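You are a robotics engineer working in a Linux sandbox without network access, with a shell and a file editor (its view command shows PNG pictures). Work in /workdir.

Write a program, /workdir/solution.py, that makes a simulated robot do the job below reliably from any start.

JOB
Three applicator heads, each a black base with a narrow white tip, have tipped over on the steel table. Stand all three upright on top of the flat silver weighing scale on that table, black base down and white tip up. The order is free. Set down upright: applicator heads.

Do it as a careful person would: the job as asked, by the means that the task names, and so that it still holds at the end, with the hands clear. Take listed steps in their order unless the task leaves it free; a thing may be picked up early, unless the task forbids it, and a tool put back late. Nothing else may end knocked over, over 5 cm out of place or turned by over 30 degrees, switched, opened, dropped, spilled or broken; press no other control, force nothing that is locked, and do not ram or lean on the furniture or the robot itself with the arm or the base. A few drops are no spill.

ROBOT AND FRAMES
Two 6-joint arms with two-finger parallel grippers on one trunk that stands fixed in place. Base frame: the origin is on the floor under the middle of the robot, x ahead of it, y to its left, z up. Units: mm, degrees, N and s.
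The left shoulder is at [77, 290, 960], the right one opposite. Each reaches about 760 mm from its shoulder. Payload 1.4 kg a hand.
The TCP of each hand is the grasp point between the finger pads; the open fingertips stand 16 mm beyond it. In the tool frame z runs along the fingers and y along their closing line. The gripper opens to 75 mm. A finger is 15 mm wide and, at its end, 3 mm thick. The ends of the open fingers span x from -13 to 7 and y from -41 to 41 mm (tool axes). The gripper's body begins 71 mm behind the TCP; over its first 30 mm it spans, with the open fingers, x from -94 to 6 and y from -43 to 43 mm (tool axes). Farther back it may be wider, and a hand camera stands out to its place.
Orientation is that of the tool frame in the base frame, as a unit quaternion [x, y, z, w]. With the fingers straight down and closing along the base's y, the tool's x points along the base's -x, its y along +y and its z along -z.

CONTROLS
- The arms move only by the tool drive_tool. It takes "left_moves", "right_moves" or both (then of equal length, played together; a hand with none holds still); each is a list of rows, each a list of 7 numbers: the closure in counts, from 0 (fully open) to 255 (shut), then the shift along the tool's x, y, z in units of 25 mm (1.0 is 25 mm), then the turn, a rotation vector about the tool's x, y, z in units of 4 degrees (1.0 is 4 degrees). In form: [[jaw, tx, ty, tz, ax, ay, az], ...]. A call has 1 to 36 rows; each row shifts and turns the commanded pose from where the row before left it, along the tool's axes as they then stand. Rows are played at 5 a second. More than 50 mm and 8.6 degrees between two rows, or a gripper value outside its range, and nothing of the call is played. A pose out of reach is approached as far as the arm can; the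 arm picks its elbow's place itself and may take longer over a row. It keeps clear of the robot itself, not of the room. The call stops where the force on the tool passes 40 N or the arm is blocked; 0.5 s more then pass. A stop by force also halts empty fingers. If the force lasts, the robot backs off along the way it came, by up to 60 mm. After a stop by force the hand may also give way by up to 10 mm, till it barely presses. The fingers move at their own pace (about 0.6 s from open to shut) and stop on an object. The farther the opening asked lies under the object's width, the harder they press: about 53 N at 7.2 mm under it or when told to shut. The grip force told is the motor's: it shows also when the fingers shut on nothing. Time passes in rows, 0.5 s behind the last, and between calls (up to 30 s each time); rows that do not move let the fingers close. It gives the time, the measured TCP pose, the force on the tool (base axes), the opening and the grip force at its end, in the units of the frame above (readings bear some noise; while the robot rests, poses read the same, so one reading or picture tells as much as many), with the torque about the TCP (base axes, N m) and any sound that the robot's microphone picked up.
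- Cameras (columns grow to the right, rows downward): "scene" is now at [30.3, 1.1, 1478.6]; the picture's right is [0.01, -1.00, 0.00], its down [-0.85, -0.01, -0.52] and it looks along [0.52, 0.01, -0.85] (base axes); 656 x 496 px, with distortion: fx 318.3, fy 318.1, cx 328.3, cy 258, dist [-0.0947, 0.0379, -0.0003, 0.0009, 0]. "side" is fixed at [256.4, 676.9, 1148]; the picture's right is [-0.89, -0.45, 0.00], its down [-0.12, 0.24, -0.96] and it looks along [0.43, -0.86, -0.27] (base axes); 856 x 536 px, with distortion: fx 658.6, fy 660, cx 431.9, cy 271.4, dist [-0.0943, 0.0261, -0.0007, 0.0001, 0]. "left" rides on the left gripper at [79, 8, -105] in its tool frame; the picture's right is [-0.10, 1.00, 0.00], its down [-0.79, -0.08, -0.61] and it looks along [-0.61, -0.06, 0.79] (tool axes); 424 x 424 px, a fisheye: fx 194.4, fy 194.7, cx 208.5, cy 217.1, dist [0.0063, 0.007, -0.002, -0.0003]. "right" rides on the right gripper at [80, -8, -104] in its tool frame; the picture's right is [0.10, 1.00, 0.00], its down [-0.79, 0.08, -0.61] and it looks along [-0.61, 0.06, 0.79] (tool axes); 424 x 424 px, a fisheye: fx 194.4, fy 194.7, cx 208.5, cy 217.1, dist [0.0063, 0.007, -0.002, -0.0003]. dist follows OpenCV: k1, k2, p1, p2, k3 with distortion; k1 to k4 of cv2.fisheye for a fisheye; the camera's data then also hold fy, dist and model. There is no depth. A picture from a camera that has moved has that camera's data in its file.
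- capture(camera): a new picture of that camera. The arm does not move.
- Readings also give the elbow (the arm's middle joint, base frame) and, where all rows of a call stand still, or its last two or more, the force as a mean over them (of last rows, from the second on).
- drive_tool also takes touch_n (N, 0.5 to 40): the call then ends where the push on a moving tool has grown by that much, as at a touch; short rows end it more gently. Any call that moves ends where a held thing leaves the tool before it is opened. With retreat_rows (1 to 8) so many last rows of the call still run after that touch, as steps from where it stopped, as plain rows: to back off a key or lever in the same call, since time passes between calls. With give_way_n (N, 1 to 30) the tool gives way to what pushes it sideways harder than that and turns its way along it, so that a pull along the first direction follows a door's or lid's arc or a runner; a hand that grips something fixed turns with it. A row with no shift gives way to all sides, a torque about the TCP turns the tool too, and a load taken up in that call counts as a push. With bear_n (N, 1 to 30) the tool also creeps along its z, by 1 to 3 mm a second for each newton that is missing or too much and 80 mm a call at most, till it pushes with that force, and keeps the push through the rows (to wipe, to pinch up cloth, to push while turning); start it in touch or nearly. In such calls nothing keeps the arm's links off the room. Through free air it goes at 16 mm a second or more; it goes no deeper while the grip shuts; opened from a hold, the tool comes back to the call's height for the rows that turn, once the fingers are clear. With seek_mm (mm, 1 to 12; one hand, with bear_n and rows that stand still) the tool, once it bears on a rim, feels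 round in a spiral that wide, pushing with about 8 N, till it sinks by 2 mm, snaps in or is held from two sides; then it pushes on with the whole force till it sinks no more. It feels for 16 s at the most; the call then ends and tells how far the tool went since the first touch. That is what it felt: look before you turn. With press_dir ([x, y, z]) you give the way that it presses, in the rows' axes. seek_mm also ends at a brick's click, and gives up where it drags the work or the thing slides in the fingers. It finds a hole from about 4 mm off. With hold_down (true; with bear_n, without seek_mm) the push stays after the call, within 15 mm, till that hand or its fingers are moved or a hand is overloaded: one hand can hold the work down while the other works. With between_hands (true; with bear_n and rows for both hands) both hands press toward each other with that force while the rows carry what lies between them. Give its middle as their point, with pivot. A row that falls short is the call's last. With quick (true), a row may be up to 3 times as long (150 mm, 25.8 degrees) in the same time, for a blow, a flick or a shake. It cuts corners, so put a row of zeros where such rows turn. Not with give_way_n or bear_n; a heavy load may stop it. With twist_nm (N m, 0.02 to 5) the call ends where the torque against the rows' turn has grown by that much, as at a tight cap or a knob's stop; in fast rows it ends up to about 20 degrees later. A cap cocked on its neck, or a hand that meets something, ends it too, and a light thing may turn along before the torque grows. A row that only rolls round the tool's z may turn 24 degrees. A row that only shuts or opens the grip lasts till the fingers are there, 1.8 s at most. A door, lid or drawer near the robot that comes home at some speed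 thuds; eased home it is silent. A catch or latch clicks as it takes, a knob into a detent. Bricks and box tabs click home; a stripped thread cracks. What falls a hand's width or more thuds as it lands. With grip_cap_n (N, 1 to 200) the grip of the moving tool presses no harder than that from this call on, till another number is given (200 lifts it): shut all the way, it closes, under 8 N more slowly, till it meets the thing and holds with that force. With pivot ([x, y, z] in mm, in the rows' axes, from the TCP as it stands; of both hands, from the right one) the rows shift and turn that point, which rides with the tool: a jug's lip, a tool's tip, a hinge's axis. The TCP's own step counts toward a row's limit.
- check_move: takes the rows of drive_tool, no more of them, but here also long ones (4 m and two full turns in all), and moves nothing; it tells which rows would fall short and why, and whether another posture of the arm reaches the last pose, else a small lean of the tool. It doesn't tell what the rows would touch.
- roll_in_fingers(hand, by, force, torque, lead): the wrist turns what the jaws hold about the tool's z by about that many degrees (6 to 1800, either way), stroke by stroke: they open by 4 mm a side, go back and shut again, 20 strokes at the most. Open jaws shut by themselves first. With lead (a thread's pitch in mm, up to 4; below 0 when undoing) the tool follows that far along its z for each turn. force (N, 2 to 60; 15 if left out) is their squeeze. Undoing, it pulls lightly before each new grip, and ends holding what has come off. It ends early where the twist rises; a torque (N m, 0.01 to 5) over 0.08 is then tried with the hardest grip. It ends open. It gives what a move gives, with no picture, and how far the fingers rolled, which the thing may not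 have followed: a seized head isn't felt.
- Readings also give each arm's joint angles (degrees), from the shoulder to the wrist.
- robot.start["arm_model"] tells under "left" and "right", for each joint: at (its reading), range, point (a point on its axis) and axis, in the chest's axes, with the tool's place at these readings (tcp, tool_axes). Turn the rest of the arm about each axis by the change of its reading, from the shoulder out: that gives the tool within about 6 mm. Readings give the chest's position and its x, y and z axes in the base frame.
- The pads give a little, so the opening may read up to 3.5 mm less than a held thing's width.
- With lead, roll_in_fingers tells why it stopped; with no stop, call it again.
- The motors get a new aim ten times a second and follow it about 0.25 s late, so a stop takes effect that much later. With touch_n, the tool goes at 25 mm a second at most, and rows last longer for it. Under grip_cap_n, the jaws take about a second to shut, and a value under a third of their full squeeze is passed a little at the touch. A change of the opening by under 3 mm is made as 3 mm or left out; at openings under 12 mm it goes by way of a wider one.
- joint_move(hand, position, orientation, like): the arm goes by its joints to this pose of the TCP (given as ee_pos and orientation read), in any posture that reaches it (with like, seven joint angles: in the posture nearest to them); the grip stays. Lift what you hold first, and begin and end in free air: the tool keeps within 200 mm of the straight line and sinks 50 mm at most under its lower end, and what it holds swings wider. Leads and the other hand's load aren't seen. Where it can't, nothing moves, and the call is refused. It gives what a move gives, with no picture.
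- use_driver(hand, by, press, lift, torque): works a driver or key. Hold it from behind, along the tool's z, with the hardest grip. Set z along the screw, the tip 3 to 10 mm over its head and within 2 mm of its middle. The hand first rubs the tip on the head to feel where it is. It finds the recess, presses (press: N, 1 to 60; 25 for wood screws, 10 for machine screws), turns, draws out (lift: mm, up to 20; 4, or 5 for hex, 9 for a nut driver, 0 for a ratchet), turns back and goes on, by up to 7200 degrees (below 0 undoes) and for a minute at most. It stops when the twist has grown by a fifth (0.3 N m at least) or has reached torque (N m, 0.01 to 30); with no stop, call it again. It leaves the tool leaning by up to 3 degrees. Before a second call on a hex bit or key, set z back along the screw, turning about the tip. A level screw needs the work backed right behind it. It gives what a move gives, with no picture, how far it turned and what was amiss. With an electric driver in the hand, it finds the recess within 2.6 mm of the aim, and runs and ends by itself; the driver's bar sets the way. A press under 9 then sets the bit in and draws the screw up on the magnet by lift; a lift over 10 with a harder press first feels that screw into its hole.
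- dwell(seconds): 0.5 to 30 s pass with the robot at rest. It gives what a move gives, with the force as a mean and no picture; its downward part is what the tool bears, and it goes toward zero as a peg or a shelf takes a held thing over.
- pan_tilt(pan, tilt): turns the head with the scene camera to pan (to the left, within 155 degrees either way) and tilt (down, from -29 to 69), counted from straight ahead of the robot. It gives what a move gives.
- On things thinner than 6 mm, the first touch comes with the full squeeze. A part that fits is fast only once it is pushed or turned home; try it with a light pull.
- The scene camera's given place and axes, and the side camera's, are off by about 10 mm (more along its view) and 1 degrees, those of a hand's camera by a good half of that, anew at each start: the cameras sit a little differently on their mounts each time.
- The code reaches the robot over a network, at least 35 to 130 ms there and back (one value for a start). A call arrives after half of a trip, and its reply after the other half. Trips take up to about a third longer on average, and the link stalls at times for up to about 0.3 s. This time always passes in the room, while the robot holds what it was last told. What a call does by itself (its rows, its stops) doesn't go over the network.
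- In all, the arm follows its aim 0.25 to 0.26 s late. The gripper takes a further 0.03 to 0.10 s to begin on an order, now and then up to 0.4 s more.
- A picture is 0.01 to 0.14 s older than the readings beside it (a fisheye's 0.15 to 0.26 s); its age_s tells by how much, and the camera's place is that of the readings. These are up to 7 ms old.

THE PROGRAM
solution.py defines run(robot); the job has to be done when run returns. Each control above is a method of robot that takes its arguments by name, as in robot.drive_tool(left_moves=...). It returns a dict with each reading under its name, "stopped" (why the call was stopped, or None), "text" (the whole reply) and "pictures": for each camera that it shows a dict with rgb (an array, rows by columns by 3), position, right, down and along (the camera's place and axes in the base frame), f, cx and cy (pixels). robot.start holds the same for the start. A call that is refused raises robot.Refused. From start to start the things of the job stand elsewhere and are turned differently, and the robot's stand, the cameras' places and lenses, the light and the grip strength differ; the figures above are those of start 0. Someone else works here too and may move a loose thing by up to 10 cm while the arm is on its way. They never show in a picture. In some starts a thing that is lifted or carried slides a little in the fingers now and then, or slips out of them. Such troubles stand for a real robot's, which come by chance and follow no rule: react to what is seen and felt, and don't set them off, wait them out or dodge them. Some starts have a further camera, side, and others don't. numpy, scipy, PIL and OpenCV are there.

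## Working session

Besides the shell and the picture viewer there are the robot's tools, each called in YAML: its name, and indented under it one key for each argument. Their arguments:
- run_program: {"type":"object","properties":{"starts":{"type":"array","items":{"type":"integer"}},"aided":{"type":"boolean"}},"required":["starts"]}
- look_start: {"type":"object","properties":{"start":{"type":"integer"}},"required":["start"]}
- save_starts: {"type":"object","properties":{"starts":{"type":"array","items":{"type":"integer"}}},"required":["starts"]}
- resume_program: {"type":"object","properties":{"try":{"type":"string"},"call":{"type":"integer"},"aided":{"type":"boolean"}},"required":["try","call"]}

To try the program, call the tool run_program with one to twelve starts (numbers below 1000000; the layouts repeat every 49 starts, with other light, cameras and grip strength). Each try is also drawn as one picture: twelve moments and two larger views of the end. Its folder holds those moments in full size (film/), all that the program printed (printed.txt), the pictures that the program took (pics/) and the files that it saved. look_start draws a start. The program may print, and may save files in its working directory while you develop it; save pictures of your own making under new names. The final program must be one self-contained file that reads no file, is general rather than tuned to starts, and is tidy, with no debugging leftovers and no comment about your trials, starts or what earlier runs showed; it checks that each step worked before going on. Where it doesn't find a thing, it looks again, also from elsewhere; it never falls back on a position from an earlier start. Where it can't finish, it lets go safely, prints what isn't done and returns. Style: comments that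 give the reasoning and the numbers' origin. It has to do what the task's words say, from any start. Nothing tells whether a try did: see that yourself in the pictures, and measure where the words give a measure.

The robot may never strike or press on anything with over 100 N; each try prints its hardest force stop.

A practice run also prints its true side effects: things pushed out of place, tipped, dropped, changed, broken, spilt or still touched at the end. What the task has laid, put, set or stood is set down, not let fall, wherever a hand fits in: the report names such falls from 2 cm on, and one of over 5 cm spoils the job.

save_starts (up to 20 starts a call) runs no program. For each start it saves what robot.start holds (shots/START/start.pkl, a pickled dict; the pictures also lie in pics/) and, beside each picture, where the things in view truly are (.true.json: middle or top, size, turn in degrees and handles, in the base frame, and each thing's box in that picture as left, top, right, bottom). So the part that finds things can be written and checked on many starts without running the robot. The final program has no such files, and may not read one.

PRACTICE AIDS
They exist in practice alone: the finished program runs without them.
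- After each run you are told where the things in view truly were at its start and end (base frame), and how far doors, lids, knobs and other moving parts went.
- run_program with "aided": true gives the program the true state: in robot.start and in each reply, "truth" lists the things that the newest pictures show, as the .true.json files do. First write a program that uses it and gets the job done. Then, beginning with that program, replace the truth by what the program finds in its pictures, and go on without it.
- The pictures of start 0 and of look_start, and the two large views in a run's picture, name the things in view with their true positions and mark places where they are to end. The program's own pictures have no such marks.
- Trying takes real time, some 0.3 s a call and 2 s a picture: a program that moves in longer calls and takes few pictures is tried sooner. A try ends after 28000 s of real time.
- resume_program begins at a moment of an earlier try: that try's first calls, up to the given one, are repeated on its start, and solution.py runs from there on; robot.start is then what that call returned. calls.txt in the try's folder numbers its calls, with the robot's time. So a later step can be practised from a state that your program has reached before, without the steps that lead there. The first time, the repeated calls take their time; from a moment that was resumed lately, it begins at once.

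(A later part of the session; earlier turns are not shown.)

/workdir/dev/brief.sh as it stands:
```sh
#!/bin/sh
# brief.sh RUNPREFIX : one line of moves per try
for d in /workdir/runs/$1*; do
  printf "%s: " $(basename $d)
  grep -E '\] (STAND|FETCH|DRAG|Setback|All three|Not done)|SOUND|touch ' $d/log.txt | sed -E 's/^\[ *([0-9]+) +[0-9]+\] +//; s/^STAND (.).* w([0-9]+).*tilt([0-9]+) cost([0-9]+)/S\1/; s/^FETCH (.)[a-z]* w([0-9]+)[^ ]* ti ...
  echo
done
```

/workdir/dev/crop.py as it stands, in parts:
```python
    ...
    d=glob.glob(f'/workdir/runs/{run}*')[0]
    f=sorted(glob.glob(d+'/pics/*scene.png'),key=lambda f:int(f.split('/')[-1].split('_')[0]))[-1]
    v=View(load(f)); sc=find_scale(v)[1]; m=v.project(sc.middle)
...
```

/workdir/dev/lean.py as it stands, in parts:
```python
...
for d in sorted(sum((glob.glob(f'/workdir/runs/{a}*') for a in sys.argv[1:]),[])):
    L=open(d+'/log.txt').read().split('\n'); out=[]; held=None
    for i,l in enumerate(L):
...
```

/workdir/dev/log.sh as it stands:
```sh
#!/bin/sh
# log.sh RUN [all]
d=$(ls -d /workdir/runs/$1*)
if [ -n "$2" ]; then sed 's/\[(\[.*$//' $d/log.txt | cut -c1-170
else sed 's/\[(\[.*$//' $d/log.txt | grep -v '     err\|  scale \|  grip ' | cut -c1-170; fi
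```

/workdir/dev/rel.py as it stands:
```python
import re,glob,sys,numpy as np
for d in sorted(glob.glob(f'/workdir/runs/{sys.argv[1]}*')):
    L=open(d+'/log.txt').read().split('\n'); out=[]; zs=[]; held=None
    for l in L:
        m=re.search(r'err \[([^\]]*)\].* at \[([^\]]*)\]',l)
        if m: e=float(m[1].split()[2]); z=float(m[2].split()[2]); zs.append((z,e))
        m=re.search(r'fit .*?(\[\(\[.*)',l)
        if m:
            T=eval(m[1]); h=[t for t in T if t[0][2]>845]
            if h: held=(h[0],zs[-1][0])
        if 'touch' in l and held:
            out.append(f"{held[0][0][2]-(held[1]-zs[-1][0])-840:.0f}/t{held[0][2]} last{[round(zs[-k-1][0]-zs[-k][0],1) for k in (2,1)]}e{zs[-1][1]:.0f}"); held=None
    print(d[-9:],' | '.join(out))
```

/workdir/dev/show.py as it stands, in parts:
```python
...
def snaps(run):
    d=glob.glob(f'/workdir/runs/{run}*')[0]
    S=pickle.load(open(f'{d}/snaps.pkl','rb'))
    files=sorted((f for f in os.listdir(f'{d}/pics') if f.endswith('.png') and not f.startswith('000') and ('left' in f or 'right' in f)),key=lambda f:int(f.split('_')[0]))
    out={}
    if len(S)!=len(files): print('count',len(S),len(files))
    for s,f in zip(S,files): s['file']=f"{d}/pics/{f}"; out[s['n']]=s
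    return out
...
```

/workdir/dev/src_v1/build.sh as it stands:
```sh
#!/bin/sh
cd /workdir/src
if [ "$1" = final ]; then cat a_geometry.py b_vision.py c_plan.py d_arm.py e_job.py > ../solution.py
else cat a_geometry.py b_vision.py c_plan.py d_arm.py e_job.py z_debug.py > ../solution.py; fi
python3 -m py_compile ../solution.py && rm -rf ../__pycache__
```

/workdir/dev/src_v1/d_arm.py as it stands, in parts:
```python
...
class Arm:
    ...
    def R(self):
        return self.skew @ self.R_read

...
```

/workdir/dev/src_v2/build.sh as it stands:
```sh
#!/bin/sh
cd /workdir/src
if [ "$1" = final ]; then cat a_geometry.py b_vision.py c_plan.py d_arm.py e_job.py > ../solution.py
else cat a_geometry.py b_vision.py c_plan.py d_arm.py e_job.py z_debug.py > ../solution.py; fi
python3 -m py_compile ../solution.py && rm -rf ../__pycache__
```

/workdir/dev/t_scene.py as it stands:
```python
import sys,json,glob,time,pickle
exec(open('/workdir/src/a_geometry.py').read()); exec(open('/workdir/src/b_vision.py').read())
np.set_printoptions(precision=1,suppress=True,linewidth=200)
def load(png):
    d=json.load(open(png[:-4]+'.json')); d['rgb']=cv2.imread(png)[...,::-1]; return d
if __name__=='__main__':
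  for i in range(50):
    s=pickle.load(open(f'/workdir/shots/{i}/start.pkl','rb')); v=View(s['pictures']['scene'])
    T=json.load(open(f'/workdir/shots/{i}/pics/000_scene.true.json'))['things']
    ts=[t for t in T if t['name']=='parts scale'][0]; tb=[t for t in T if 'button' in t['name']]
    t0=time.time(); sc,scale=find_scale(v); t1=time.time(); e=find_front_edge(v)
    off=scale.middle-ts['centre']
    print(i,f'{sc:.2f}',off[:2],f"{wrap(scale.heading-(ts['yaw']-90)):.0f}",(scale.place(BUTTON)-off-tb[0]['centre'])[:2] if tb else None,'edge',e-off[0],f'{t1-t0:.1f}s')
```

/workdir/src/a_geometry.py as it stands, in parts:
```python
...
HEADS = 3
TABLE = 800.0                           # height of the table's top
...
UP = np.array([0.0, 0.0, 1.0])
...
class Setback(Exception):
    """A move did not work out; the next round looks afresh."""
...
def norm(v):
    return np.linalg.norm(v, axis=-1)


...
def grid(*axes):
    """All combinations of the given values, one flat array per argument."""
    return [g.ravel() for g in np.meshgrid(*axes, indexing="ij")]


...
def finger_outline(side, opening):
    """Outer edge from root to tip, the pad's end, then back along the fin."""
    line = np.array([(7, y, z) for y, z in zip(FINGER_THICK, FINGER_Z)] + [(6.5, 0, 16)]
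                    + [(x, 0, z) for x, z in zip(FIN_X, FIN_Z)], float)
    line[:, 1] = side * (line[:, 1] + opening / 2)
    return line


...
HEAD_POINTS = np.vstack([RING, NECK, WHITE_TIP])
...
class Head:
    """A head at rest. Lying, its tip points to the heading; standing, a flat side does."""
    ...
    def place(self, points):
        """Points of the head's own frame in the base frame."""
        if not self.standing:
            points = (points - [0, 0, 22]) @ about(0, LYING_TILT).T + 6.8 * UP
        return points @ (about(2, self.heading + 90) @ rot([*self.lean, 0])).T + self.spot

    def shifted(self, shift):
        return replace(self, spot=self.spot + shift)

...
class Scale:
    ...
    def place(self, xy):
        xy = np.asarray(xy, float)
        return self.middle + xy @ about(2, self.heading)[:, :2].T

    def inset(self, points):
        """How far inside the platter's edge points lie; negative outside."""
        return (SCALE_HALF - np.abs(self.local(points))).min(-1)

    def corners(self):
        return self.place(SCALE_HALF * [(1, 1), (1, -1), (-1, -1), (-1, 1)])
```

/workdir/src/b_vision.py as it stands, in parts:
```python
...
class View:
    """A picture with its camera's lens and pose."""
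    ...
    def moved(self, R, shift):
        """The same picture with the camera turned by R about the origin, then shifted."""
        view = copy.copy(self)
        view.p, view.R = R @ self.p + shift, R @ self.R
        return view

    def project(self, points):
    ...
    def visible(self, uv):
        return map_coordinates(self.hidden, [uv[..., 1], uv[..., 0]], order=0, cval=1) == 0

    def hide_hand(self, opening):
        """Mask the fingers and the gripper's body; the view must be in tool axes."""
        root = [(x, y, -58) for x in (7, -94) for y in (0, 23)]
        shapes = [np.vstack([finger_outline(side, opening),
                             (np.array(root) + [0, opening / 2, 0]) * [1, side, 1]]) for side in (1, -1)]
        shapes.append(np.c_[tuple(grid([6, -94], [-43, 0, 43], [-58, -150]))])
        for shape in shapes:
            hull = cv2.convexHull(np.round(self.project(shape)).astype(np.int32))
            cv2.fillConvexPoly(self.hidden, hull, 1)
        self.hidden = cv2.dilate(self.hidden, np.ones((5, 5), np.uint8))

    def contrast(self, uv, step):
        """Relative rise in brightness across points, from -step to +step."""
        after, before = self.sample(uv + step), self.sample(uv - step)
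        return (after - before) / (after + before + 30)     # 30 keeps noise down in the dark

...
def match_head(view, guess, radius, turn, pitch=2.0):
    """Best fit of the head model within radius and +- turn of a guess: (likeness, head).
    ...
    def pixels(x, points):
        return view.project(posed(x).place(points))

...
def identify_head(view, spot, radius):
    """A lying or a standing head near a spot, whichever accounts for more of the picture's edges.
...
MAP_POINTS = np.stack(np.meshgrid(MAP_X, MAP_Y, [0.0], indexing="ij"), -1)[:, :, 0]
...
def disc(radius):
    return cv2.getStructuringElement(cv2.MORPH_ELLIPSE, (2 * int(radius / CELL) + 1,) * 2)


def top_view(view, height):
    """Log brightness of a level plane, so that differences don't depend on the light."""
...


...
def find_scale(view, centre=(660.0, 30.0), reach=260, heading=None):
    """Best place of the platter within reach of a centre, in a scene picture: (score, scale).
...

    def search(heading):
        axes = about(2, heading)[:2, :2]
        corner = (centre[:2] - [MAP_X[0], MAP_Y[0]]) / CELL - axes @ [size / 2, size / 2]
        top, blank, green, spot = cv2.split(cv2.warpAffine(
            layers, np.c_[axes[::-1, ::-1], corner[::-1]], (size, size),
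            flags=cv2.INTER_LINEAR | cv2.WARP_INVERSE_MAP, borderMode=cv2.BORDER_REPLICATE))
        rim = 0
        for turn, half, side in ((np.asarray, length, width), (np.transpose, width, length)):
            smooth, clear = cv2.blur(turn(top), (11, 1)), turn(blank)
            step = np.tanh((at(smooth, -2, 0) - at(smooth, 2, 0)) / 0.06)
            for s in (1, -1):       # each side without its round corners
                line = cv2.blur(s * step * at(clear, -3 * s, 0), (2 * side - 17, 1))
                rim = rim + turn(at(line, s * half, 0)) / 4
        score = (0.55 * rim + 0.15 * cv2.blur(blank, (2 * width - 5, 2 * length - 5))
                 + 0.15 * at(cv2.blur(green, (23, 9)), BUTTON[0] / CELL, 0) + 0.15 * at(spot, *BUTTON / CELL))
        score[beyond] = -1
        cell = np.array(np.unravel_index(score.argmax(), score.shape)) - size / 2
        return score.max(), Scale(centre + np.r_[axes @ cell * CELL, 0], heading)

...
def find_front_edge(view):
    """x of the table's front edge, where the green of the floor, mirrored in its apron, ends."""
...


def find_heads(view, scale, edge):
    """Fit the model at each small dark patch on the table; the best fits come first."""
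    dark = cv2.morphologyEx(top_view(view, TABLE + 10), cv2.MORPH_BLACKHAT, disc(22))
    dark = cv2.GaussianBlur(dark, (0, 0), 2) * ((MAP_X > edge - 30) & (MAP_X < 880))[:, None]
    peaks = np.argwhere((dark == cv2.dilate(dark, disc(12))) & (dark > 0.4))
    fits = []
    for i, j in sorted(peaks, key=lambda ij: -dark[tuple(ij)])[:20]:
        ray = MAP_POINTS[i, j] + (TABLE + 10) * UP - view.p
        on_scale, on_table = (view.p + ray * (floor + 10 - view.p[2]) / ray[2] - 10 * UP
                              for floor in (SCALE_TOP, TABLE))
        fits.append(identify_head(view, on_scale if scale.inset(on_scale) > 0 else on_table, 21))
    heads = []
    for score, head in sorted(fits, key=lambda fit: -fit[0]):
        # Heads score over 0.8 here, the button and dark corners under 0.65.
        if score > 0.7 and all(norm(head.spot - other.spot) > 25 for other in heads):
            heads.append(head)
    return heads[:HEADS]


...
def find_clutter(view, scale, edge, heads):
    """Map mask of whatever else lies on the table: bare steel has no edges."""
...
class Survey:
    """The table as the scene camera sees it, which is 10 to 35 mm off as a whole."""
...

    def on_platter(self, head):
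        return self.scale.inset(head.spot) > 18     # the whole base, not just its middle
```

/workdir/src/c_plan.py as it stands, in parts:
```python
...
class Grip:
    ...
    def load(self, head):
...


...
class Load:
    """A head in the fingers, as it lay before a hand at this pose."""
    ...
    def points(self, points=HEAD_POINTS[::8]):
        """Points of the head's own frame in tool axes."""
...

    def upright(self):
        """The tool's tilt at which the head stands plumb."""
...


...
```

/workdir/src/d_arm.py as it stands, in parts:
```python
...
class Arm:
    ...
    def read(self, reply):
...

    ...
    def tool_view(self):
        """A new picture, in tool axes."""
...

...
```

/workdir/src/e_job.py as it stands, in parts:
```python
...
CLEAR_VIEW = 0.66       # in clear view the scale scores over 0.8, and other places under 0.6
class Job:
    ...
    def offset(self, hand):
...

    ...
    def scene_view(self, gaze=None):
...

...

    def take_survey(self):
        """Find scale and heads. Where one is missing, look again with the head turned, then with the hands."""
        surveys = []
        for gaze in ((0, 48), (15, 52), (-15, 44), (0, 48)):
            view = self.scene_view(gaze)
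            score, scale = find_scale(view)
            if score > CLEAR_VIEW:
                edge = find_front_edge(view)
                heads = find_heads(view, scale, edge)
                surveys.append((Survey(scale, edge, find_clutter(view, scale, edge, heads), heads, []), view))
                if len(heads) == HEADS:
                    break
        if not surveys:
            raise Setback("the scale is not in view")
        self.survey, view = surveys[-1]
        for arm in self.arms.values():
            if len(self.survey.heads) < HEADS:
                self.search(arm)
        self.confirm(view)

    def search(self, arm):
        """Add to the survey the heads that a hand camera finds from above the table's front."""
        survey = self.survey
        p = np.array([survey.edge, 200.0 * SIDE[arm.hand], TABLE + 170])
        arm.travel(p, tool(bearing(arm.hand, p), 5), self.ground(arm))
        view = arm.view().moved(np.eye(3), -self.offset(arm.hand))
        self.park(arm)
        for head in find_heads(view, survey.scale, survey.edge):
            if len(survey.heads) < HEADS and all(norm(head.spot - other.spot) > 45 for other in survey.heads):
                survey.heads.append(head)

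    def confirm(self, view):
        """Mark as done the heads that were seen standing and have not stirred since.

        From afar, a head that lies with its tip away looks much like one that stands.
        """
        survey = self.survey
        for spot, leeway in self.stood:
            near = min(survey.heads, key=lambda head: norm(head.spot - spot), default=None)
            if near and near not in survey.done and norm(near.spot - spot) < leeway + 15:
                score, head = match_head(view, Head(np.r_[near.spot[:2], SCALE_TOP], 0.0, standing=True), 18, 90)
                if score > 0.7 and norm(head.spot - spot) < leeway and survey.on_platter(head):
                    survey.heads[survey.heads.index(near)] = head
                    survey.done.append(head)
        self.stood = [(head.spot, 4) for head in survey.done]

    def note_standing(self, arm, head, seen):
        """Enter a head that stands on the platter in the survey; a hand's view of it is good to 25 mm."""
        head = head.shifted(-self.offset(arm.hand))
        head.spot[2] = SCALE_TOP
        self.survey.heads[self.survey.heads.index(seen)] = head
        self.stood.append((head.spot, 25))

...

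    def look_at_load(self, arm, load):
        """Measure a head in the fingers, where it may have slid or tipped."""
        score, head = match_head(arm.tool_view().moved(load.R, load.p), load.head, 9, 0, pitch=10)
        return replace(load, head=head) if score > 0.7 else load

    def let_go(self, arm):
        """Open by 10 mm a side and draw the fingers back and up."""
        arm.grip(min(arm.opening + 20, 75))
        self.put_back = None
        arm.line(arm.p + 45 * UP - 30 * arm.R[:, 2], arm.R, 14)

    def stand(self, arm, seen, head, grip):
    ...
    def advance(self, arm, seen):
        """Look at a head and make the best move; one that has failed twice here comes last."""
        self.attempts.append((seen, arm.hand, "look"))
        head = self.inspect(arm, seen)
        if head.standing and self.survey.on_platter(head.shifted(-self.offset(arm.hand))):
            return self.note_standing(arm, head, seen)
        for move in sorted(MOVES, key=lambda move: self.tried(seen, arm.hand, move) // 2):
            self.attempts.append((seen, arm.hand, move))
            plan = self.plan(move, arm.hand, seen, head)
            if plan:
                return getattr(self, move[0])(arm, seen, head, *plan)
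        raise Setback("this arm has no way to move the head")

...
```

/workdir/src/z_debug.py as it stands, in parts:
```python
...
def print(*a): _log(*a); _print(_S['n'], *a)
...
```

View /tmp/m.png

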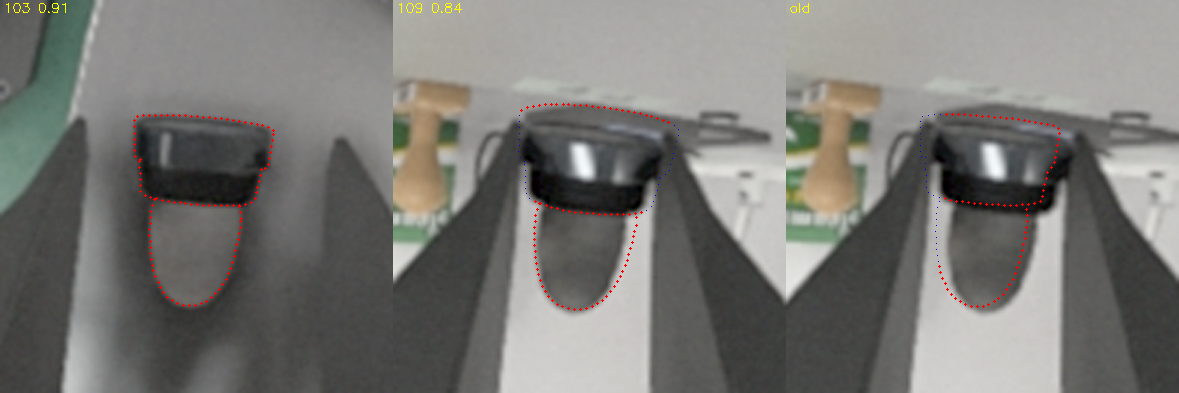

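```bash
cd /workdir/dev; cat > t10.py <<'E'
from show import *
exec(open('/workdir/src/c_plan.py').read())
rows=[]
for d in sorted(glob.glob('/workdir/runs/0*')):
    r=d.split('/')[-1]
    if int(r[:3])<9 or r[:3]=='010': continue
    S=snaps(r); ks=sorted(S)
    for a,b in zip(ks,ks[1:]):
        s=S[b]
        h=[t for t in s['truth'] or [] if t['name']=='applicator head' and t['centre'][2]>845]
        if not h or len(s['fits'])!=1 or s['w']>35: continue
        f=s['fits'][0]; cp,cR=f['cam']; R=cR@s['mount'][1].T; p=cp-R@s['mount'][0]
        old=Head(*S[a]['fits'][0]['head']); new=Head(*f['head'])
        tilt=np.degrees(np.arccos(-s['R'][2,2])); Lo,Ln=Load(old,p,R),Load(new,p,R)
        g=np.array([[0,0,8.]])
        rows.append((r[-4:],b,f['score'],h[0]['tilt'],Lo.upright()-tilt,Ln.upright()-tilt,*(Ln.points(g)-Lo.points(g))[0]))
M=np.array([r[2:] for r in rows])
print(len(M),'old',(M[:,1]-M[:,2]).mean(),(M[:,1]-M[:,2]).std(),'new',(M[:,1]-M[:,3]).mean(),(M[:,1]-M[:,3]).std())
for r,m in zip(rows,M):
    if abs(m[2]-m[3])>3.5 or np.hypot(m[4],m[6])>3.5 or abs(m[1]-m[2])>6: print(r[:2],np.round(m[0],2),m[1:])
E
python3 t10.py
```

```text
53 old 2.2731884311827906 2.820335079793239 new 1.3240750474738603 3.0504665274253333
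('1022', 32) 0.92 [13.   5.8  5.3 -0.3  2.  -0.2]
('1032', 112) 0.86 [ 7.   6.1  9.9  3.8  3.  -1.3]
('1071', 181) 0.99 [ 9.   2.8  3.9 -1.3 -5.9 -2.1]
('1083', 111) 0.93 [10.   3.4  3.5 -1.   5.4  0. ]
('1088', 43) 1.0 [13.   3.5  4.  -3.1  0.7 -2.4]
('1089', 44) 0.81 [18.  11.9 13.5 -0.6  4.9 -1. ]
('1089', 109) 0.84 [ 17.   12.1  21.6   8.6   3.  -11.9]
('1089', 163) 1.0 [10.   2.8  2.5 -2.   3.6 -0.1]
```

```bash
cd /workdir; python3 - <<'E'
p='/workdir/src/b_vision.py'; s=open(p).read()
a=s.index('    def hide_hand'); b=s.index('    def contrast')
s=s[:a]+'''    def hide(self, points, rim):
        """Mask the convex hull of points, and a rim of so many pixels."""
        hull = cv2.convexHull(np.round(self.project(points)).astype(np.int32))
        cv2.fillConvexPoly(self.hidden, hull, 1)
        cv2.polylines(self.hidden, [hull], True, 1, 2 * rim + 1)

    def hide_hand(self, opening):
        """Mask the fingers and the gripper's body; the view must be in tool axes."""
        root = np.array([(x, opening / 2 + y, -58) for x in (7, -94) for y in (0, 23)])
        for side in (1, -1):
            self.hide(np.vstack([finger_outline(side, opening), root * [1, side, 1]]), 2)
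        self.hide(np.c_[tuple(grid([6, -94], [-43, 0, 43], [-58, -150]))], 2)

'''+s[b:]
s=s.replace('''    """Fit the model at each small dark patch on the table; the best fits come first."""
    dark = cv2.morphologyEx(top_view(view, TABLE + 10), cv2.MORPH_BLACKHAT, disc(22))
''','''    """Fit the model at each small dark patch on the table that isn't masked; the best fits come first."""
    dark = cv2.morphologyEx(top_view(view, TABLE + 10), cv2.MORPH_BLACKHAT, disc(22))
    dark *= view.visible(view.project(MAP_POINTS + (TABLE + 10) * UP))
''')
s=s.replace('''        fits.append(identify_head(view, on_scale if scale.inset(on_scale) > 0 else on_table, 21))
''','''        spot = on_scale if scale.inset(on_scale) > 0 else on_table
        score, head = identify_head(view, spot, 21)
        if abs(head.spot[2] - spot[2]) < 14:
            fits.append((score, head))
''')
s=s.replace("    return heads[:HEADS]\n","    return heads\n")
open(p,'w').write(s)

p='/workdir/src/e_job.py'; s=open(p).read()
a=s.index('    def take_survey'); b=s.index('    def search')
s=s[:a]+'''    def take_survey(self):
        """Find scale and heads. Where one is missing, look again with the head turned, then with the hands."""
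        survey = None
        for gaze in ((0, 48), (15, 52), (-15, 44), (0, 48)):
            view = self.scene_view(gaze)
            score, scale = find_scale(view)
            if score > CLEAR_VIEW:
                edge = find_front_edge(view)
                done = self.still_standing(view, scale)
                heads = (done + find_heads(view, scale, edge))[:HEADS]
                survey = Survey(scale, edge, find_clutter(view, scale, edge, heads), heads, done)
                if len(heads) == HEADS:
                    break
        if not survey:
            raise Setback("the scale is not in view")
        self.survey, self.stood = survey, [(head.spot, 8) for head in survey.done]
        for arm in self.arms.values():
            if len(survey.heads) < HEADS:
                self.search(arm)

    def still_standing(self, view, scale):
        """The heads that a hand camera saw standing and that have not stirred since; they are masked.

        From afar, a head that lies with its tip away looks much like one that stands, and
        two that stand in line look like one that lies, so the scene camera only confirms.
        """
        done = []
        for spot, leeway in self.stood:
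            score, head = match_head(view, Head(spot, 0.0, standing=True), leeway - 2, 90)
            if score > 0.75 and norm(head.spot - spot) < leeway and scale.carries(head.spot):
                view.hide(head.place(HEAD_POINTS), 1)
                done.append(head)
        return done

'''+s[b:]
a=s.index('    def confirm'); b=s.index('    def note_standing')
s=s[:a]+s[b:]
s=s.replace("self.survey.on_platter(head.shifted(-self.offset(arm.hand)))","self.survey.scale.carries(head.spot - self.offset(arm.hand))")
a=s.index('    def look_at_load'); b=s.index('    def let_go')
s=s[:a]+'''    def look_at_load(self, arm, load):
        """Measure a head in the fingers, where it may have slid or tipped.

        A fit that takes the ring out from between the pads has caught on something behind it.
        """
        score, head = match_head(arm.tool_view().moved(load.R, load.p), load.head, 9, 0, pitch=10)
        now = replace(load, head=head)
        slid = now.points(8 * UP) - load.points(8 * UP)
        return now if score > 0.7 and norm(slid[::2]) < 6 else load

'''+s[b:]
open(p,'w').write(s)

p='/workdir/src/b_vision.py'; s=open(p).read()
a=s.index('\n    def on_platter')
s=s[:a]+'\n\n'
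open(p,'w').write(s)
p='/workdir/src/a_geometry.py'; s=open(p).read()
s=s.replace('''    def corners(self):''','''    def carries(self, spot):
        return self.inset(spot) > 18    # a head's whole base, not just its middle

    def corners(self):''')
open(p,'w').write(s)
E
src/build.sh; cd dev; cat > t11.py <<'E'
from t_plan import *
import re
J=Job.__new__(Job)
res=[]
for d in sorted(glob.glob('/workdir/runs/01[12]*')):
    f=sorted(glob.glob(d+'/pics/*scene.png'),key=lambda f:int(f.split('/')[-1].split('_')[0]))[-1]
    l=[l for l in open(d+'/log.txt') if 'SURVEY' in l][-1]; T=eval(l[l.index('[(['):])
    m=re.search(r"\['\[([^\]]*)\] h\S+ STANDING DONE",l); s0=np.array(m[1].split(),float)
    P=np.array([t[0] for t in T]); P[:,2]=818; off=min((s0-p for p in P),key=norm)
    v=View(load(f)); sc=find_scale(v)[1]; out=[]
    for p in P[np.argsort(-P[:,0])]:
        s,h=match_head(v,Head(p+off+[10,-10,0],0.,True),23,90); v.hide(h.place(HEAD_POINTS),1); out.append((round(float(s),2),round(float(norm(h.spot-p-off)))))
    print(d[-4:],out,len(find_heads(v,sc,find_front_edge(v))))
d=glob.glob('/workdir/runs/011_start1032')[0]
fs=sorted(glob.glob(d+'/pics/*scene.png'),key=lambda f:int(f.split('/')[-1].split('_')[0]))
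for f in fs:
    v=View(load(f)); s,h=match_head(v,Head(np.array([620.,-25,818]),0.,True),23,90)
    if s>0.5: print(f[-14:],round(s,2),h.spot)
E
python3 t11.py
```

```text
1031 [(0.85, 0), (0.78, 1), (0.89, 0)] 0
1032 [(0.93, 0), (0.89, 2), (0.85, 3)] 0
1037 [(0.89, 0), (0.89, 1), (0.83, 2)] 0
1041 [(0.89, 2), (0.9, 0), (0.89, 2)] 0
1043 [(0.94, 0), (0.9, 0), (0.89, 1)] 0
1071 [(0.94, 1), (0.88, 5), (0.87, 3)] 0
1082 [(0.91, 5), (0.92, 2), (0.93, 0)] 0
1083 [(0.92, 1), (0.84, 2), (0.84, 2)] 0
1084 [(0.94, 0), (0.88, 2), (0.88, 1)] 0
1085 [(0.87, 1), (0.91, 1), (0.92, 0)] 0
1087 [(0.88, 1), (0.73, 0), (0.89, 0)] 0
1088 [(0.89, 0), (0.87, 2), (0.85, 1)] 0
1089 [(0.92, 1), (0.94, 0), (0.88, 1)] 0
1091 [(0.83, 2), (0.85, 2), (0.87, 0)] 0
/151_scene.png 0.56 [615.8 -29.3 818. ]
/154_scene.png 0.55 [616.2 -29.7 818. ]
/274_scene.png 0.5 [624.5  -2.1 818. ]
```

```bash
cd /workdir; sed -i 's/if score > 0.75 and norm(head.spot - spot) < leeway/if score > 0.7 and norm(head.spot - spot) < leeway/' src/e_job.py; src/build.sh; cat > dev/moved.py <<'E'
import re,glob,sys,numpy as np
for d in sorted(sum((glob.glob(f'/workdir/runs/{a}*') for a in sys.argv[1:]),[])):
    last=None; acted=0
    for l in open(d+'/log.txt'):
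        if 'in place' in l: acted=1
        if 'SURVEY' in l and '[([' in l:
            T=np.array([t[0] for t in eval(l[l.index('[(['):])])
            if last is not None:
                n=sum(np.linalg.norm(last-t,axis=1).min()>6 for t in T)
                if n>acted: print(d[-9:],l[:12],last.tolist(),'->',T.tolist())
            last=T; acted=0
E
python3 dev/moved.py 011 012; dev/log.sh 011_start1043 | grep -A12 'tilt63' | cut -c1-140 | head -30
```

```text
[ 72   137] DRAG right w0.0 tilt63 cost0 [-157.5    5.9   -0. ]
[ 74   143]    fit 0.74 [756.  -82.5 797.2] h-87 d [ 0.6 -6.4 -1. ] lean [-0.4 -1.2] 
[ 76   145]    fit 0.96 [754.7 -83.9 798.5] h-90 d [-1.3 -1.4  1.3] lean [-0.6 -0.4] 
[ 76   145]   in place, miss [ 0.1 -4.1 10.6]
[ 81   161] SURVEY edge 548.0 ['[646.7 -79.4 800. ] h-86', '[690.1 231.5 800. ] h-86', '[663.7  62.5 818. ] h36 STANDING DONE'] 
[ 83   167]    fit 0.93 [637.9 -61.7 796. ] h-86 d [ 1.2  1.4 -2.2] lean [-0.4  0.7] 
[ 83   167]    fit 0.52 [631.4 -49.2 806.6] h103 STANDING d [-5.3 14.   8.4] lean [-0.7 -0.5] 
[ 84   167]   inspected right [637.9 -61.7 796. ] h-86 offset [-8.8 17.7 -4. ]
[ 84   167] DRAG right w0.0 tilt42 cost0 [-50.7 -11.2  -0. ]
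[ 86   173]    fit 0.93 [636.  -66.9 798.3] h-87 d [-1.9 -5.2  2.2] lean [-0.4  0.1] 
[ 88   175]    fit 0.78 [637.9 -70.4 797.9] h-88 d [ 1.8 -3.5 -0.3] lean [-0.2 -0.1] 
[ 88   175]   in place, miss [-1.4 -1.2 21.2]
[ 93   187] SURVEY edge 548.0 ['[589.1 -87.1 800. ] h-81', '[690.2 231.5 800. ] h-86', '[663.6  62.5 818. ] h36 STANDING DONE'] 
--
[173   331]   spot [613.8 128.8 816.9] az-17 tilt63 of 66 inset50
[178   338]    touch True [ 2.4 -0.1 14.7]
[181   342]    fit 0.95 [633.1 122.  826.6] h-34 d [19.4 -6.9  9.7] lean [5.  0.4] 
[181   342]    fit 0.82 [618.9 131.7 832.1] h-14 STANDING d [ 5.1  2.9 15.1] lean [-1.5 -0.9] 
[183   346] SURVEY edge 548.0 ['[663.2  62.7 818. ] h27 STANDING DONE', '[626.8 126.9 818. ] h-14 STANDING DONE', '[610.3  45.8 818. ] h32 S
[183   346] All three heads stand upright on the scale.
[183   346] end
```

run_program:
  starts: [2011,3123,4567,5890,7001,8242,9355,12345,23456,34567]
  aided: true

```text
start 2011: the program ran to its end; ended at 345 s after 207 calls; force stops 0; side effects: none; picture: runs/013_start2011/film.png
truly, at the start (base frame, mm): applicator head middle [600.0, -132.0, 807.0], turned 0.0 degrees; parts scale middle [646.0, 55.0, 809.0], turned -93.0 degrees; applicator head middle [630.0, 188.0, 807.0], turned 0.0 degrees; applicator head middle [700.0, -132.0, 807.0], turned 0.0 degrees; parts scale tare button middle [557.0, 4.0, 819.0], slid to -0.0 (shut 0.0, open 2.0)
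truly, at the end (base frame, mm): applicator head middle [668.0, 17.0, 840.0], turned 137.0 degrees; parts scale middle [646.0, 55.0, 809.0], turned -93.0 degrees; applicator head middle [669.0, 85.0, 840.0], turned 37.0 degrees; applicator head middle [604.0, 44.0, 840.0], turned 127.0 degrees; empty tray middle [706.0, -480.0, 807.0], turned -90.0 degrees
truly, parts that move: parts scale tare button slides from 0 (shut) to 2 (open) mm: -0 at the start, -0 to -0 on the way, -0 at the end; spray bottle trigger turns from 0 (shut) to 20 (open) degrees: -0 at the start, -0 to -0 on the way, -0 at the end; inspection lamp switch slides from 0 (shut) to 2 (open) mm: -0 at the start, -0 to -0 on the way, -0 at the end
144 Setback: the fingers do not get into place.
207 All three heads stand upright on the scale.

start 3123: the program ran to its end; ended at 333 s after 183 calls; force stops 0; side effects: none; picture: runs/013_start3123/film.png
truly, at the start (base frame, mm): applicator head middle [600.0, -132.0, 807.0], turned 0.0 degrees; parts scale middle [587.0, 22.0, 809.0], turned 106.0 degrees; applicator head middle [630.0, 188.0, 807.0], turned 0.0 degrees; applicator head middle [700.0, -132.0, 807.0], turned 0.0 degrees; parts scale tare button middle [654.0, 99.0, 819.0], slid to -0.0 (shut 0.0, open 2.0)
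truly, at the end (base frame, mm): applicator head middle [592.0, 33.0, 840.0], turned 91.0 degrees; parts scale middle [587.0, 22.0, 809.0], turned 106.0 degrees; applicator head middle [520.0, 34.0, 840.0], turned 60.0 degrees; applicator head middle [557.0, -24.0, 840.0], turned 118.0 degrees; empty tray middle [706.0, -480.0, 807.0], turned -90.0 degrees
truly, parts that move: parts scale tare button slides from 0 (shut) to 2 (open) mm: -0 at the start, -0 to -0 on the way, -0 at the end; spray bottle trigger turns from 0 (shut) to 20 (open) degrees: -0 at the start, -0 to -0 on the way, -0 at the end; inspection lamp switch slides from 0 (shut) to 2 (open) mm: -0 at the start, -0 to -0 on the way, -0 at the end
183 All three heads stand upright on the scale.

start 4567: the program ran to its end; ended at 329 s after 183 calls; force stops 0; side effects: none; picture: runs/013_start4567/film.png
truly, at the start (base frame, mm): applicator head middle [600.0, -82.0, 807.0], turned 0.0 degrees; parts scale middle [568.0, 86.0, 809.0], turned 94.0 degrees; applicator head middle [630.0, 238.0, 807.0], turned 0.0 degrees; applicator head middle [700.0, -82.0, 807.0], turned 0.0 degrees; parts scale tare button middle [650.0, 147.0, 819.0], slid to -0.0 (shut 0.0, open 2.0)
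truly, at the end (base frame, mm): applicator head middle [571.0, 113.0, 840.0], turned 98.0 degrees; parts scale middle [568.0, 86.0, 809.0], turned 94.0 degrees; applicator head middle [510.0, 118.0, 840.0], turned 69.0 degrees; applicator head middle [546.0, 54.0, 840.0], turned 125.0 degrees; empty tray middle [706.0, -430.0, 807.0], turned -90.0 degrees
truly, parts that move: parts scale tare button slides from 0 (shut) to 2 (open) mm: -0 at the start, -0 to -0 on the way, -0 at the end; spray bottle trigger turns from 0 (shut) to 20 (open) degrees: -0 at the start, -0 to -0 on the way, -0 at the end
183 All three heads stand upright on the scale.

start 5890: the program ran to its end; ended at 317 s after 180 calls; force stops 0; side effects: none; picture: runs/013_start5890/film.png
truly, at the start (base frame, mm): applicator head middle [600.0, -82.0, 807.0], turned 0.0 degrees; parts scale middle [568.0, 86.0, 809.0], turned 94.0 degrees; applicator head middle [630.0, 238.0, 807.0], turned 0.0 degrees; applicator head middle [700.0, -82.0, 807.0], turned 0.0 degrees; parts scale tare button middle [650.0, 147.0, 819.0], slid to -0.0 (shut 0.0, open 2.0)
truly, at the end (base frame, mm): applicator head middle [579.0, 121.0, 840.0], turned 97.0 degrees; parts scale middle [568.0, 86.0, 809.0], turned 94.0 degrees; applicator head middle [513.0, 104.0, 840.0], turned 64.0 degrees; applicator head middle [557.0, 73.0, 840.0], turned 122.0 degrees; empty tray middle [706.0, -430.0, 807.0], turned -90.0 degrees
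truly, parts that move: parts scale tare button slides from 0 (shut) to 2 (open) mm: -0 at the start, -0 to -0 on the way, -0 at the end; spray bottle trigger turns from 0 (shut) to 20 (open) degrees: -0 at the start, -0 to -0 on the way, -0 at the end; inspection lamp switch slides from 0 (shut) to 2 (open) mm: -0 at the start, -0 to -0 on the way, -0 at the end
180 All three heads stand upright on the scale.

start 7001: the program ran to its end; ended at 319 s after 173 calls; force stops 0; side effects: none; picture: runs/013_start7001/film.png
truly, at the start (base frame, mm): applicator head middle [600.0, -82.0, 807.0], turned 0.0 degrees; parts scale middle [637.0, 88.0, 809.0], turned 73.0 degrees; applicator head middle [630.0, 238.0, 807.0], turned 0.0 degrees; applicator head middle [700.0, -82.0, 807.0], turned 0.0 degrees
truly, at the end (base frame, mm): applicator head middle [642.0, 62.0, 840.0], turned 123.0 degrees; parts scale middle [637.0, 88.0, 809.0], turned 73.0 degrees; applicator head middle [582.0, 136.0, 840.0], turned 84.0 degrees; applicator head middle [590.0, 69.0, 840.0], turned 95.0 degrees; empty tray middle [706.0, -430.0, 807.0], turned -90.0 degrees
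truly, parts that move: parts scale tare button slides from 0 (shut) to 2 (open) mm: -0 at the start, -0 to -0 on the way, -0 at the end; spray bottle trigger turns from 0 (shut) to 20 (open) degrees: -0 at the start, -0 to -0 on the way, -0 at the end; inspection lamp switch slides from 0 (shut) to 2 (open) mm: -0 at the start, -0 to -0 on the way, -0 at the end
173 All three heads stand upright on the scale.

start 8242: the program ran to its end; ended at 323 s after 177 calls; force stops 0; side effects: none; picture: runs/013_start8242/film.png
truly, at the start (base frame, mm): applicator head middle [600.0, -82.0, 807.0], turned 0.0 degrees; parts scale middle [568.0, 86.0, 809.0], turned 94.0 degrees; applicator head middle [630.0, 238.0, 807.0], turned 0.0 degrees; applicator head middle [700.0, -82.0, 807.0], turned 0.0 degrees; parts scale tare button middle [650.0, 147.0, 819.0], slid to -0.0 (shut 0.0, open 2.0)
truly, at the end (base frame, mm): applicator head middle [583.0, 109.0, 840.0], turned 98.0 degrees; parts scale middle [568.0, 86.0, 809.0], turned 94.0 degrees; applicator head middle [512.0, 113.0, 840.0], turned 71.0 degrees; applicator head middle [546.0, 54.0, 840.0], turned 130.0 degrees; empty tray middle [706.0, -430.0, 807.0], turned -90.0 degrees
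truly, parts that move: parts scale tare button slides from 0 (shut) to 2 (open) mm: -0 at the start, -0 to -0 on the way, -0 at the end; spray bottle trigger turns from 0 (shut) to 20 (open) degrees: -0 at the start, -0 to -0 on the way, -0 at the end; inspection lamp switch slides from 0 (shut) to 2 (open) mm: -0 at the start, -0 to -0 on the way, -0 at the end
177 All three heads stand upright on the scale.

start 9355: the program ran to its end; ended at 328 s after 188 calls; force stops 0; side effects: none; picture: runs/013_start9355/film.png
truly, at the start (base frame, mm): applicator head middle [600.0, -82.0, 807.0], turned 0.0 degrees; parts scale middle [588.0, 49.0, 809.0], turned -93.0 degrees; applicator head middle [630.0, 238.0, 807.0], turned 0.0 degrees; applicator head middle [700.0, -82.0, 807.0], turned 0.0 degrees; parts scale tare button middle [500.0, -2.0, 819.0], slid to -0.0 (shut 0.0, open 2.0)
truly, at the end (base frame, mm): applicator head middle [636.0, 35.0, 840.0], turned 138.0 degrees; parts scale middle [588.0, 49.0, 809.0], turned -93.0 degrees; applicator head middle [535.0, 60.0, 840.0], turned 59.0 degrees; applicator head middle [584.0, 21.0, 840.0], turned 116.0 degrees; empty tray middle [706.0, -430.0, 807.0], turned -90.0 degrees
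truly, parts that move: parts scale tare button slides from 0 (shut) to 2 (open) mm: -0 at the start, -0 to -0 on the way, -0 at the end; spray bottle trigger turns from 0 (shut) to 20 (open) degrees: -0 at the start, -0 to -0 on the way, -0 at the end; inspection lamp switch slides from 0 (shut) to 2 (open) mm: -0 at the start, -0 to -0 on the way, -0 at the end
188 All three heads stand upright on the scale.

start 12345: the program ran to its end; ended at 310 s after 174 calls; force stops 0; side effects: none; picture: runs/013_start12345/film.png
truly, at the start (base frame, mm): applicator head middle [600.0, -82.0, 807.0], turned 0.0 degrees; parts scale middle [604.0, 69.0, 809.0], turned 84.0 degrees; applicator head middle [630.0, 238.0, 807.0], turned 0.0 degrees; applicator head middle [700.0, -82.0, 807.0], turned 0.0 degrees; parts scale tare button middle [695.0, 115.0, 819.0], slid to -0.0 (shut 0.0, open 2.0)
truly, at the end (base frame, mm): applicator head middle [604.0, 55.0, 840.0], turned 106.0 degrees; parts scale middle [604.0, 69.0, 809.0], turned 84.0 degrees; applicator head middle [558.0, 105.0, 840.0], turned 68.0 degrees; applicator head middle [542.0, 35.0, 840.0], turned 129.0 degrees; empty tray middle [706.0, -430.0, 807.0], turned -90.0 degrees
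truly, parts that move: parts scale tare button slides from 0 (shut) to 2 (open) mm: -0 at the start, -0 to -0 on the way, -0 at the end; spray bottle trigger turns from 0 (shut) to 20 (open) degrees: -0 at the start, -0 to -0 on the way, -0 at the end; inspection lamp switch slides from 0 (shut) to 2 (open) mm: -0 at the start, -0 to -0 on the way, -0 at the end
174 All three heads stand upright on the scale.

start 23456: the program ran to its end; ended at 323 s after 174 calls; force stops 0; side effects: none; picture: runs/013_start23456/film.png
truly, at the start (base frame, mm): applicator head middle [600.0, -132.0, 807.0], turned 0.0 degrees; parts scale middle [657.0, 40.0, 809.0], turned -101.0 degrees; applicator head middle [630.0, 188.0, 807.0], turned 0.0 degrees; applicator head middle [700.0, -132.0, 807.0], turned 0.0 degrees; parts scale tare button middle [562.0, 3.0, 819.0], slid to -0.0 (shut 0.0, open 2.0)
truly, at the end (base frame, mm): applicator head middle [696.0, 7.0, 840.0], turned 115.0 degrees; parts scale middle [657.0, 40.0, 809.0], turned -101.0 degrees; applicator head middle [608.0, 64.0, 840.0], turned 67.0 degrees; applicator head middle [648.0, 7.0, 840.0], turned 118.0 degrees; empty tray middle [706.0, -480.0, 807.0], turned -90.0 degrees
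truly, parts that move: parts scale tare button slides from 0 (shut) to 2 (open) mm: -0 at the start, -0 to -0 on the way, -0 at the end; spray bottle trigger turns from 0 (shut) to 20 (open) degrees: -0 at the start, -0 to -0 on the way, -0 at the end; inspection lamp switch slides from 0 (shut) to 2 (open) mm: -0 at the start, -0 to -0 on the way, -0 at the end
174 All three heads stand upright on the scale.

start 34567: the program ran to its end; ended at 292 s after 161 calls; force stops 0; side effects: none; picture: runs/013_start34567/film.png
truly, at the start (base frame, mm): applicator head middle [650.0, -182.0, 807.0], turned 0.0 degrees; parts scale middle [633.0, -23.0, 809.0], turned 77.0 degrees; applicator head middle [680.0, 138.0, 807.0], turned 0.0 degrees; applicator head middle [750.0, -182.0, 807.0], turned 0.0 degrees
truly, at the end (base frame, mm): applicator head middle [637.0, 4.0, 840.0], turned 90.0 degrees; parts scale middle [633.0, -23.0, 809.0], turned 77.0 degrees; applicator head middle [591.0, 23.0, 840.0], turned 64.0 degrees; applicator head middle [599.0, -48.0, 840.0], turned 116.0 degrees
truly, parts that move: parts scale tare button slides from 0 (shut) to 2 (open) mm: -0 at the start, -0 to -0 on the way, -0 at the end; spray bottle trigger turns from 0 (shut) to 20 (open) degrees: -0 at the start, -0 to -0 on the way, -0 at the end; inspection lamp switch slides from 0 (shut) to 2 (open) mm: -0 at the start, -0 to -0 on the way, -0 at the end
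161 All three heads stand upright on the scale.
```

```bash
cd /workdir; dev/brief.sh 013 | cut -c10-; python3 dev/rel.py 013 | sed 's/ last\[[^]]*\]//g'; python3 dev/moved.py 013;  grep -E '^\[ *(12[0-9]|13[0-9]|14[0-4]) ' runs/013_start2011/log.txt | grep -v ' scale ' | sed -E 's/\[\(\[.*//' | cut -c1-150
```

```text
12345: Fr43t34 (-0) Sr (6) Dr54 Fr43t26 (1) Sr (7) Fl43t34 (1) Sl (4) OK 
2011: Fr43t31 (0) Sr (10) Dr48 Fr43t21 (2) Sr (11) Fl43t34 <the fingers do not get into place.> Fl43t34 (0) Sl (1) OK 
23456: Fr43t31 (1) Sr (7) Dr48 Fr30t30 (2) Sr (5) Fl43t34 (1) Sl (11) OK 
3123: Fr43t31 (1) Sr (3) Dr48 Fr30t40 (-2) Sr (3) Fl43t34 (3) Sl (3) OK 
34567: Fr43t34 (-0) Sr (5) Dr60 Sr (8) Dl42 Fl43t31 (1) Sl (6) OK 
4567: Fr43t34 (-0) Sr (3) Dr54 Fr43t26 (0) Sr (1) Fl43t34 (1) Sl (1) OK 
5890: Fr43t34 (0) Sr (4) Dr54 Fr30t40 (-1) Sr (2) Fl43t34 (1) Sl (2) OK 
7001: Fr43t34 (0) Sr (7) Dr54 Fr30t25 (6) Sr (9) Fl43t31 (1) Sl (-0) OK 
8242: Fr43t34 (1) Sr (6) Dr54 Fr43t31 (1) Sr (4) Fl43t34 (1) Sl (2) OK 
9355: Fr43t34 (-0) Sr (6) Dr54 Fr43t26 (0) Sr (6) Fl43t34 (4) Sl (-6) OK 
tart12345 0/t9e8 | 0/t5e9 | -1/t5e5
start2011 1/t13e6 | 2/t10e8 | 1/t6e7
tart23456 -1/t17e8 | 2/t12e6 | 1/t13e5
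start3123 -1/t13e9 | 0/t3e8 | -1/t5e9
tart34567 1/t6e6 | 2/t8e5 | -0/t6e8
start4567 3/t4e8 | 1/t5e7 | -1/t3e7
start5890 1/t3e6 | 1/t6e7 | -1/t3e8
start7001 1/t11e8 | 1/t6e6 | -0/t5e8
start8242 2/t3e11 | 3/t17e5 | -0/t5e8
start9355 7/t5e7 | 2/t7e7 | -1/t3e8
[120   219]      err [-1.2  1.4  3.4] [0.1 0.2 0.1] at [586.1 279.  886.1] D475 w0.5 F [-7.6  0.6 -0.8]
[121   219]    fit 0.97 [629.  185.6 786.7] h-90 d [-13.3  -7.  -16. ] lean [-1.6  1.2] 
[121   219]    fit 0.53 [617.3 207.3 803.6] h-83 STANDING d [-24.9  14.7   0.9] lean [-0.5  1.5] 
[122   219]   inspected left [629.  185.6 786.7] h-90 offset [-14.5   7.5 -13.3]
[122   219] FETCH left w43.7 tilt34 cost13 -> [577.5 284.  786.7] h-112
[123   222]      err [ 2.9 -0.7  1.7] [-0.2 -0.6 -0. ] at [624.2 183.7 858.2] D478 w59.8 F [ 1.7 -0.1  0.7]
[124   222]    fit 0.96 [633.4 190.3 790.8] h-90 d [4.4 4.8 4.1] lean [-1.   2.3] 
[125   224]      err [1.  0.1 4.7] [-0.  -0.4 -0. ] at [626.7 189.  837.3] D475 w59.8 F [-0.2  0.1  1.7]
[126   224]    fit 0.94 [635.  192.3 790.8] h-90 d [ 1.6  2.  -0. ] lean [-1.4  2.7] 
[127   226]      err [ 0.2 -0.5  0.7] [ 0.  -0.1 -0.3] at [627.5 190.6 818.3] D473 w59.8 F [-2.1 -0.1  1.1]
[128   228]      err [0.2 0.  2.9] [0.  0.  0.1] at [627.5 191.1 811.5] D472 w59.8 F [-10.1   1.6   2.6]
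[129   228]    fit 0.74 [644.3 193.3 788.2] h-82 d [ 9.3  1.  -2.5] lean [0.6 0.9] 
[130   229]      err [-0.8 -0.1 -2.4] [ 0.2 -0.2 -0.1] at [626.7 191.  819.1] D481 w59.8 F [-7.4  1.8 -0.1]
[131   231]      err [-0.3  0.5  0.2] [0.1 0.5 0.2] at [636.6 190.7 830.2] D496 w59.8 F [-5.5  1.6 -0.3]
[132   231]    fit 0.93 [635.4 192.5 792.9] h-90 d [-8.9 -0.8  4.7] lean [-0.7  2.7] 
[133   232]      err [1.  0.4 2.1] [-0.1 -0.1  0. ] at [628.7 191.4 836.8] D478 w59.8 F [ 6.8 -1.3 -0.8]
[134   232]    fit 0.94 [635.1 192.1 791.4] h-90 d [-0.3 -0.5 -1.5] lean [-1.2  2.9] 
[135   234]      err [ 0.3 -0.3  0.8] [ 0.  -0.1  0.1] at [627.7 190.4 819.1] D474 w59.8 F [-0.1  0.5  1.4]
[136   235]      err [-0.6  0.3  2.6] [ 0.1  0.  -0. ] at [626.8 191.  811.9] D472 w59.8 F [-3.   0.   2.6]
[137   235]    fit 0.75 [641.7 192.9 789.4] h-83 d [ 6.6  0.9 -2. ] lean [0.7 1. ] 
[138   237]      err [-1.6  0.1 -2.9] [0.1 0.2 0.2] at [625.2 191.1 819. ] D481 w59.8 F [-5.8  2.7  0.1]
[139   238]      err [-0.1  0.7  1.4] [-0.1  0.1  0. ] at [634.2 190.6 817.6] D488 w59.8 F [-4.7  1.2 -0.1]
[140   240]      err [-0.1  0.1  6.1] [ 0.  -0.  -0.1] at [634.2 190.  813.3] D487 w59.8 F [-2.8  1.2  2.1]
[141   240]    fit 0.91 [636.9 191.2 791.9] h-90 d [-4.8 -1.7  2.4] lean [-1.1  2.9] 
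[142   241]      err [-0.5 -0.4 -0.9] [ 0.2 -0.   0.3] at [633.7 189.6 822.4] D481 w59.8 F [-1.6 -1.3 -0.3]
[143   242]      err [-0.7  0.6 -0.9] [-0.1  0.1 -0.3] at [628.5 190.5 817.8] D475 w59.8 F [ 3.1 -2.1  0.5]
[144   244]      err [-0.5 -0.3  2.1] [-0.1  0.2  0.1] at [628.7 189.6 811.8] D475 w59.8 F [-4.2  0.4  2.5]
[144   244] Setback: the fingers do not get into place.
```

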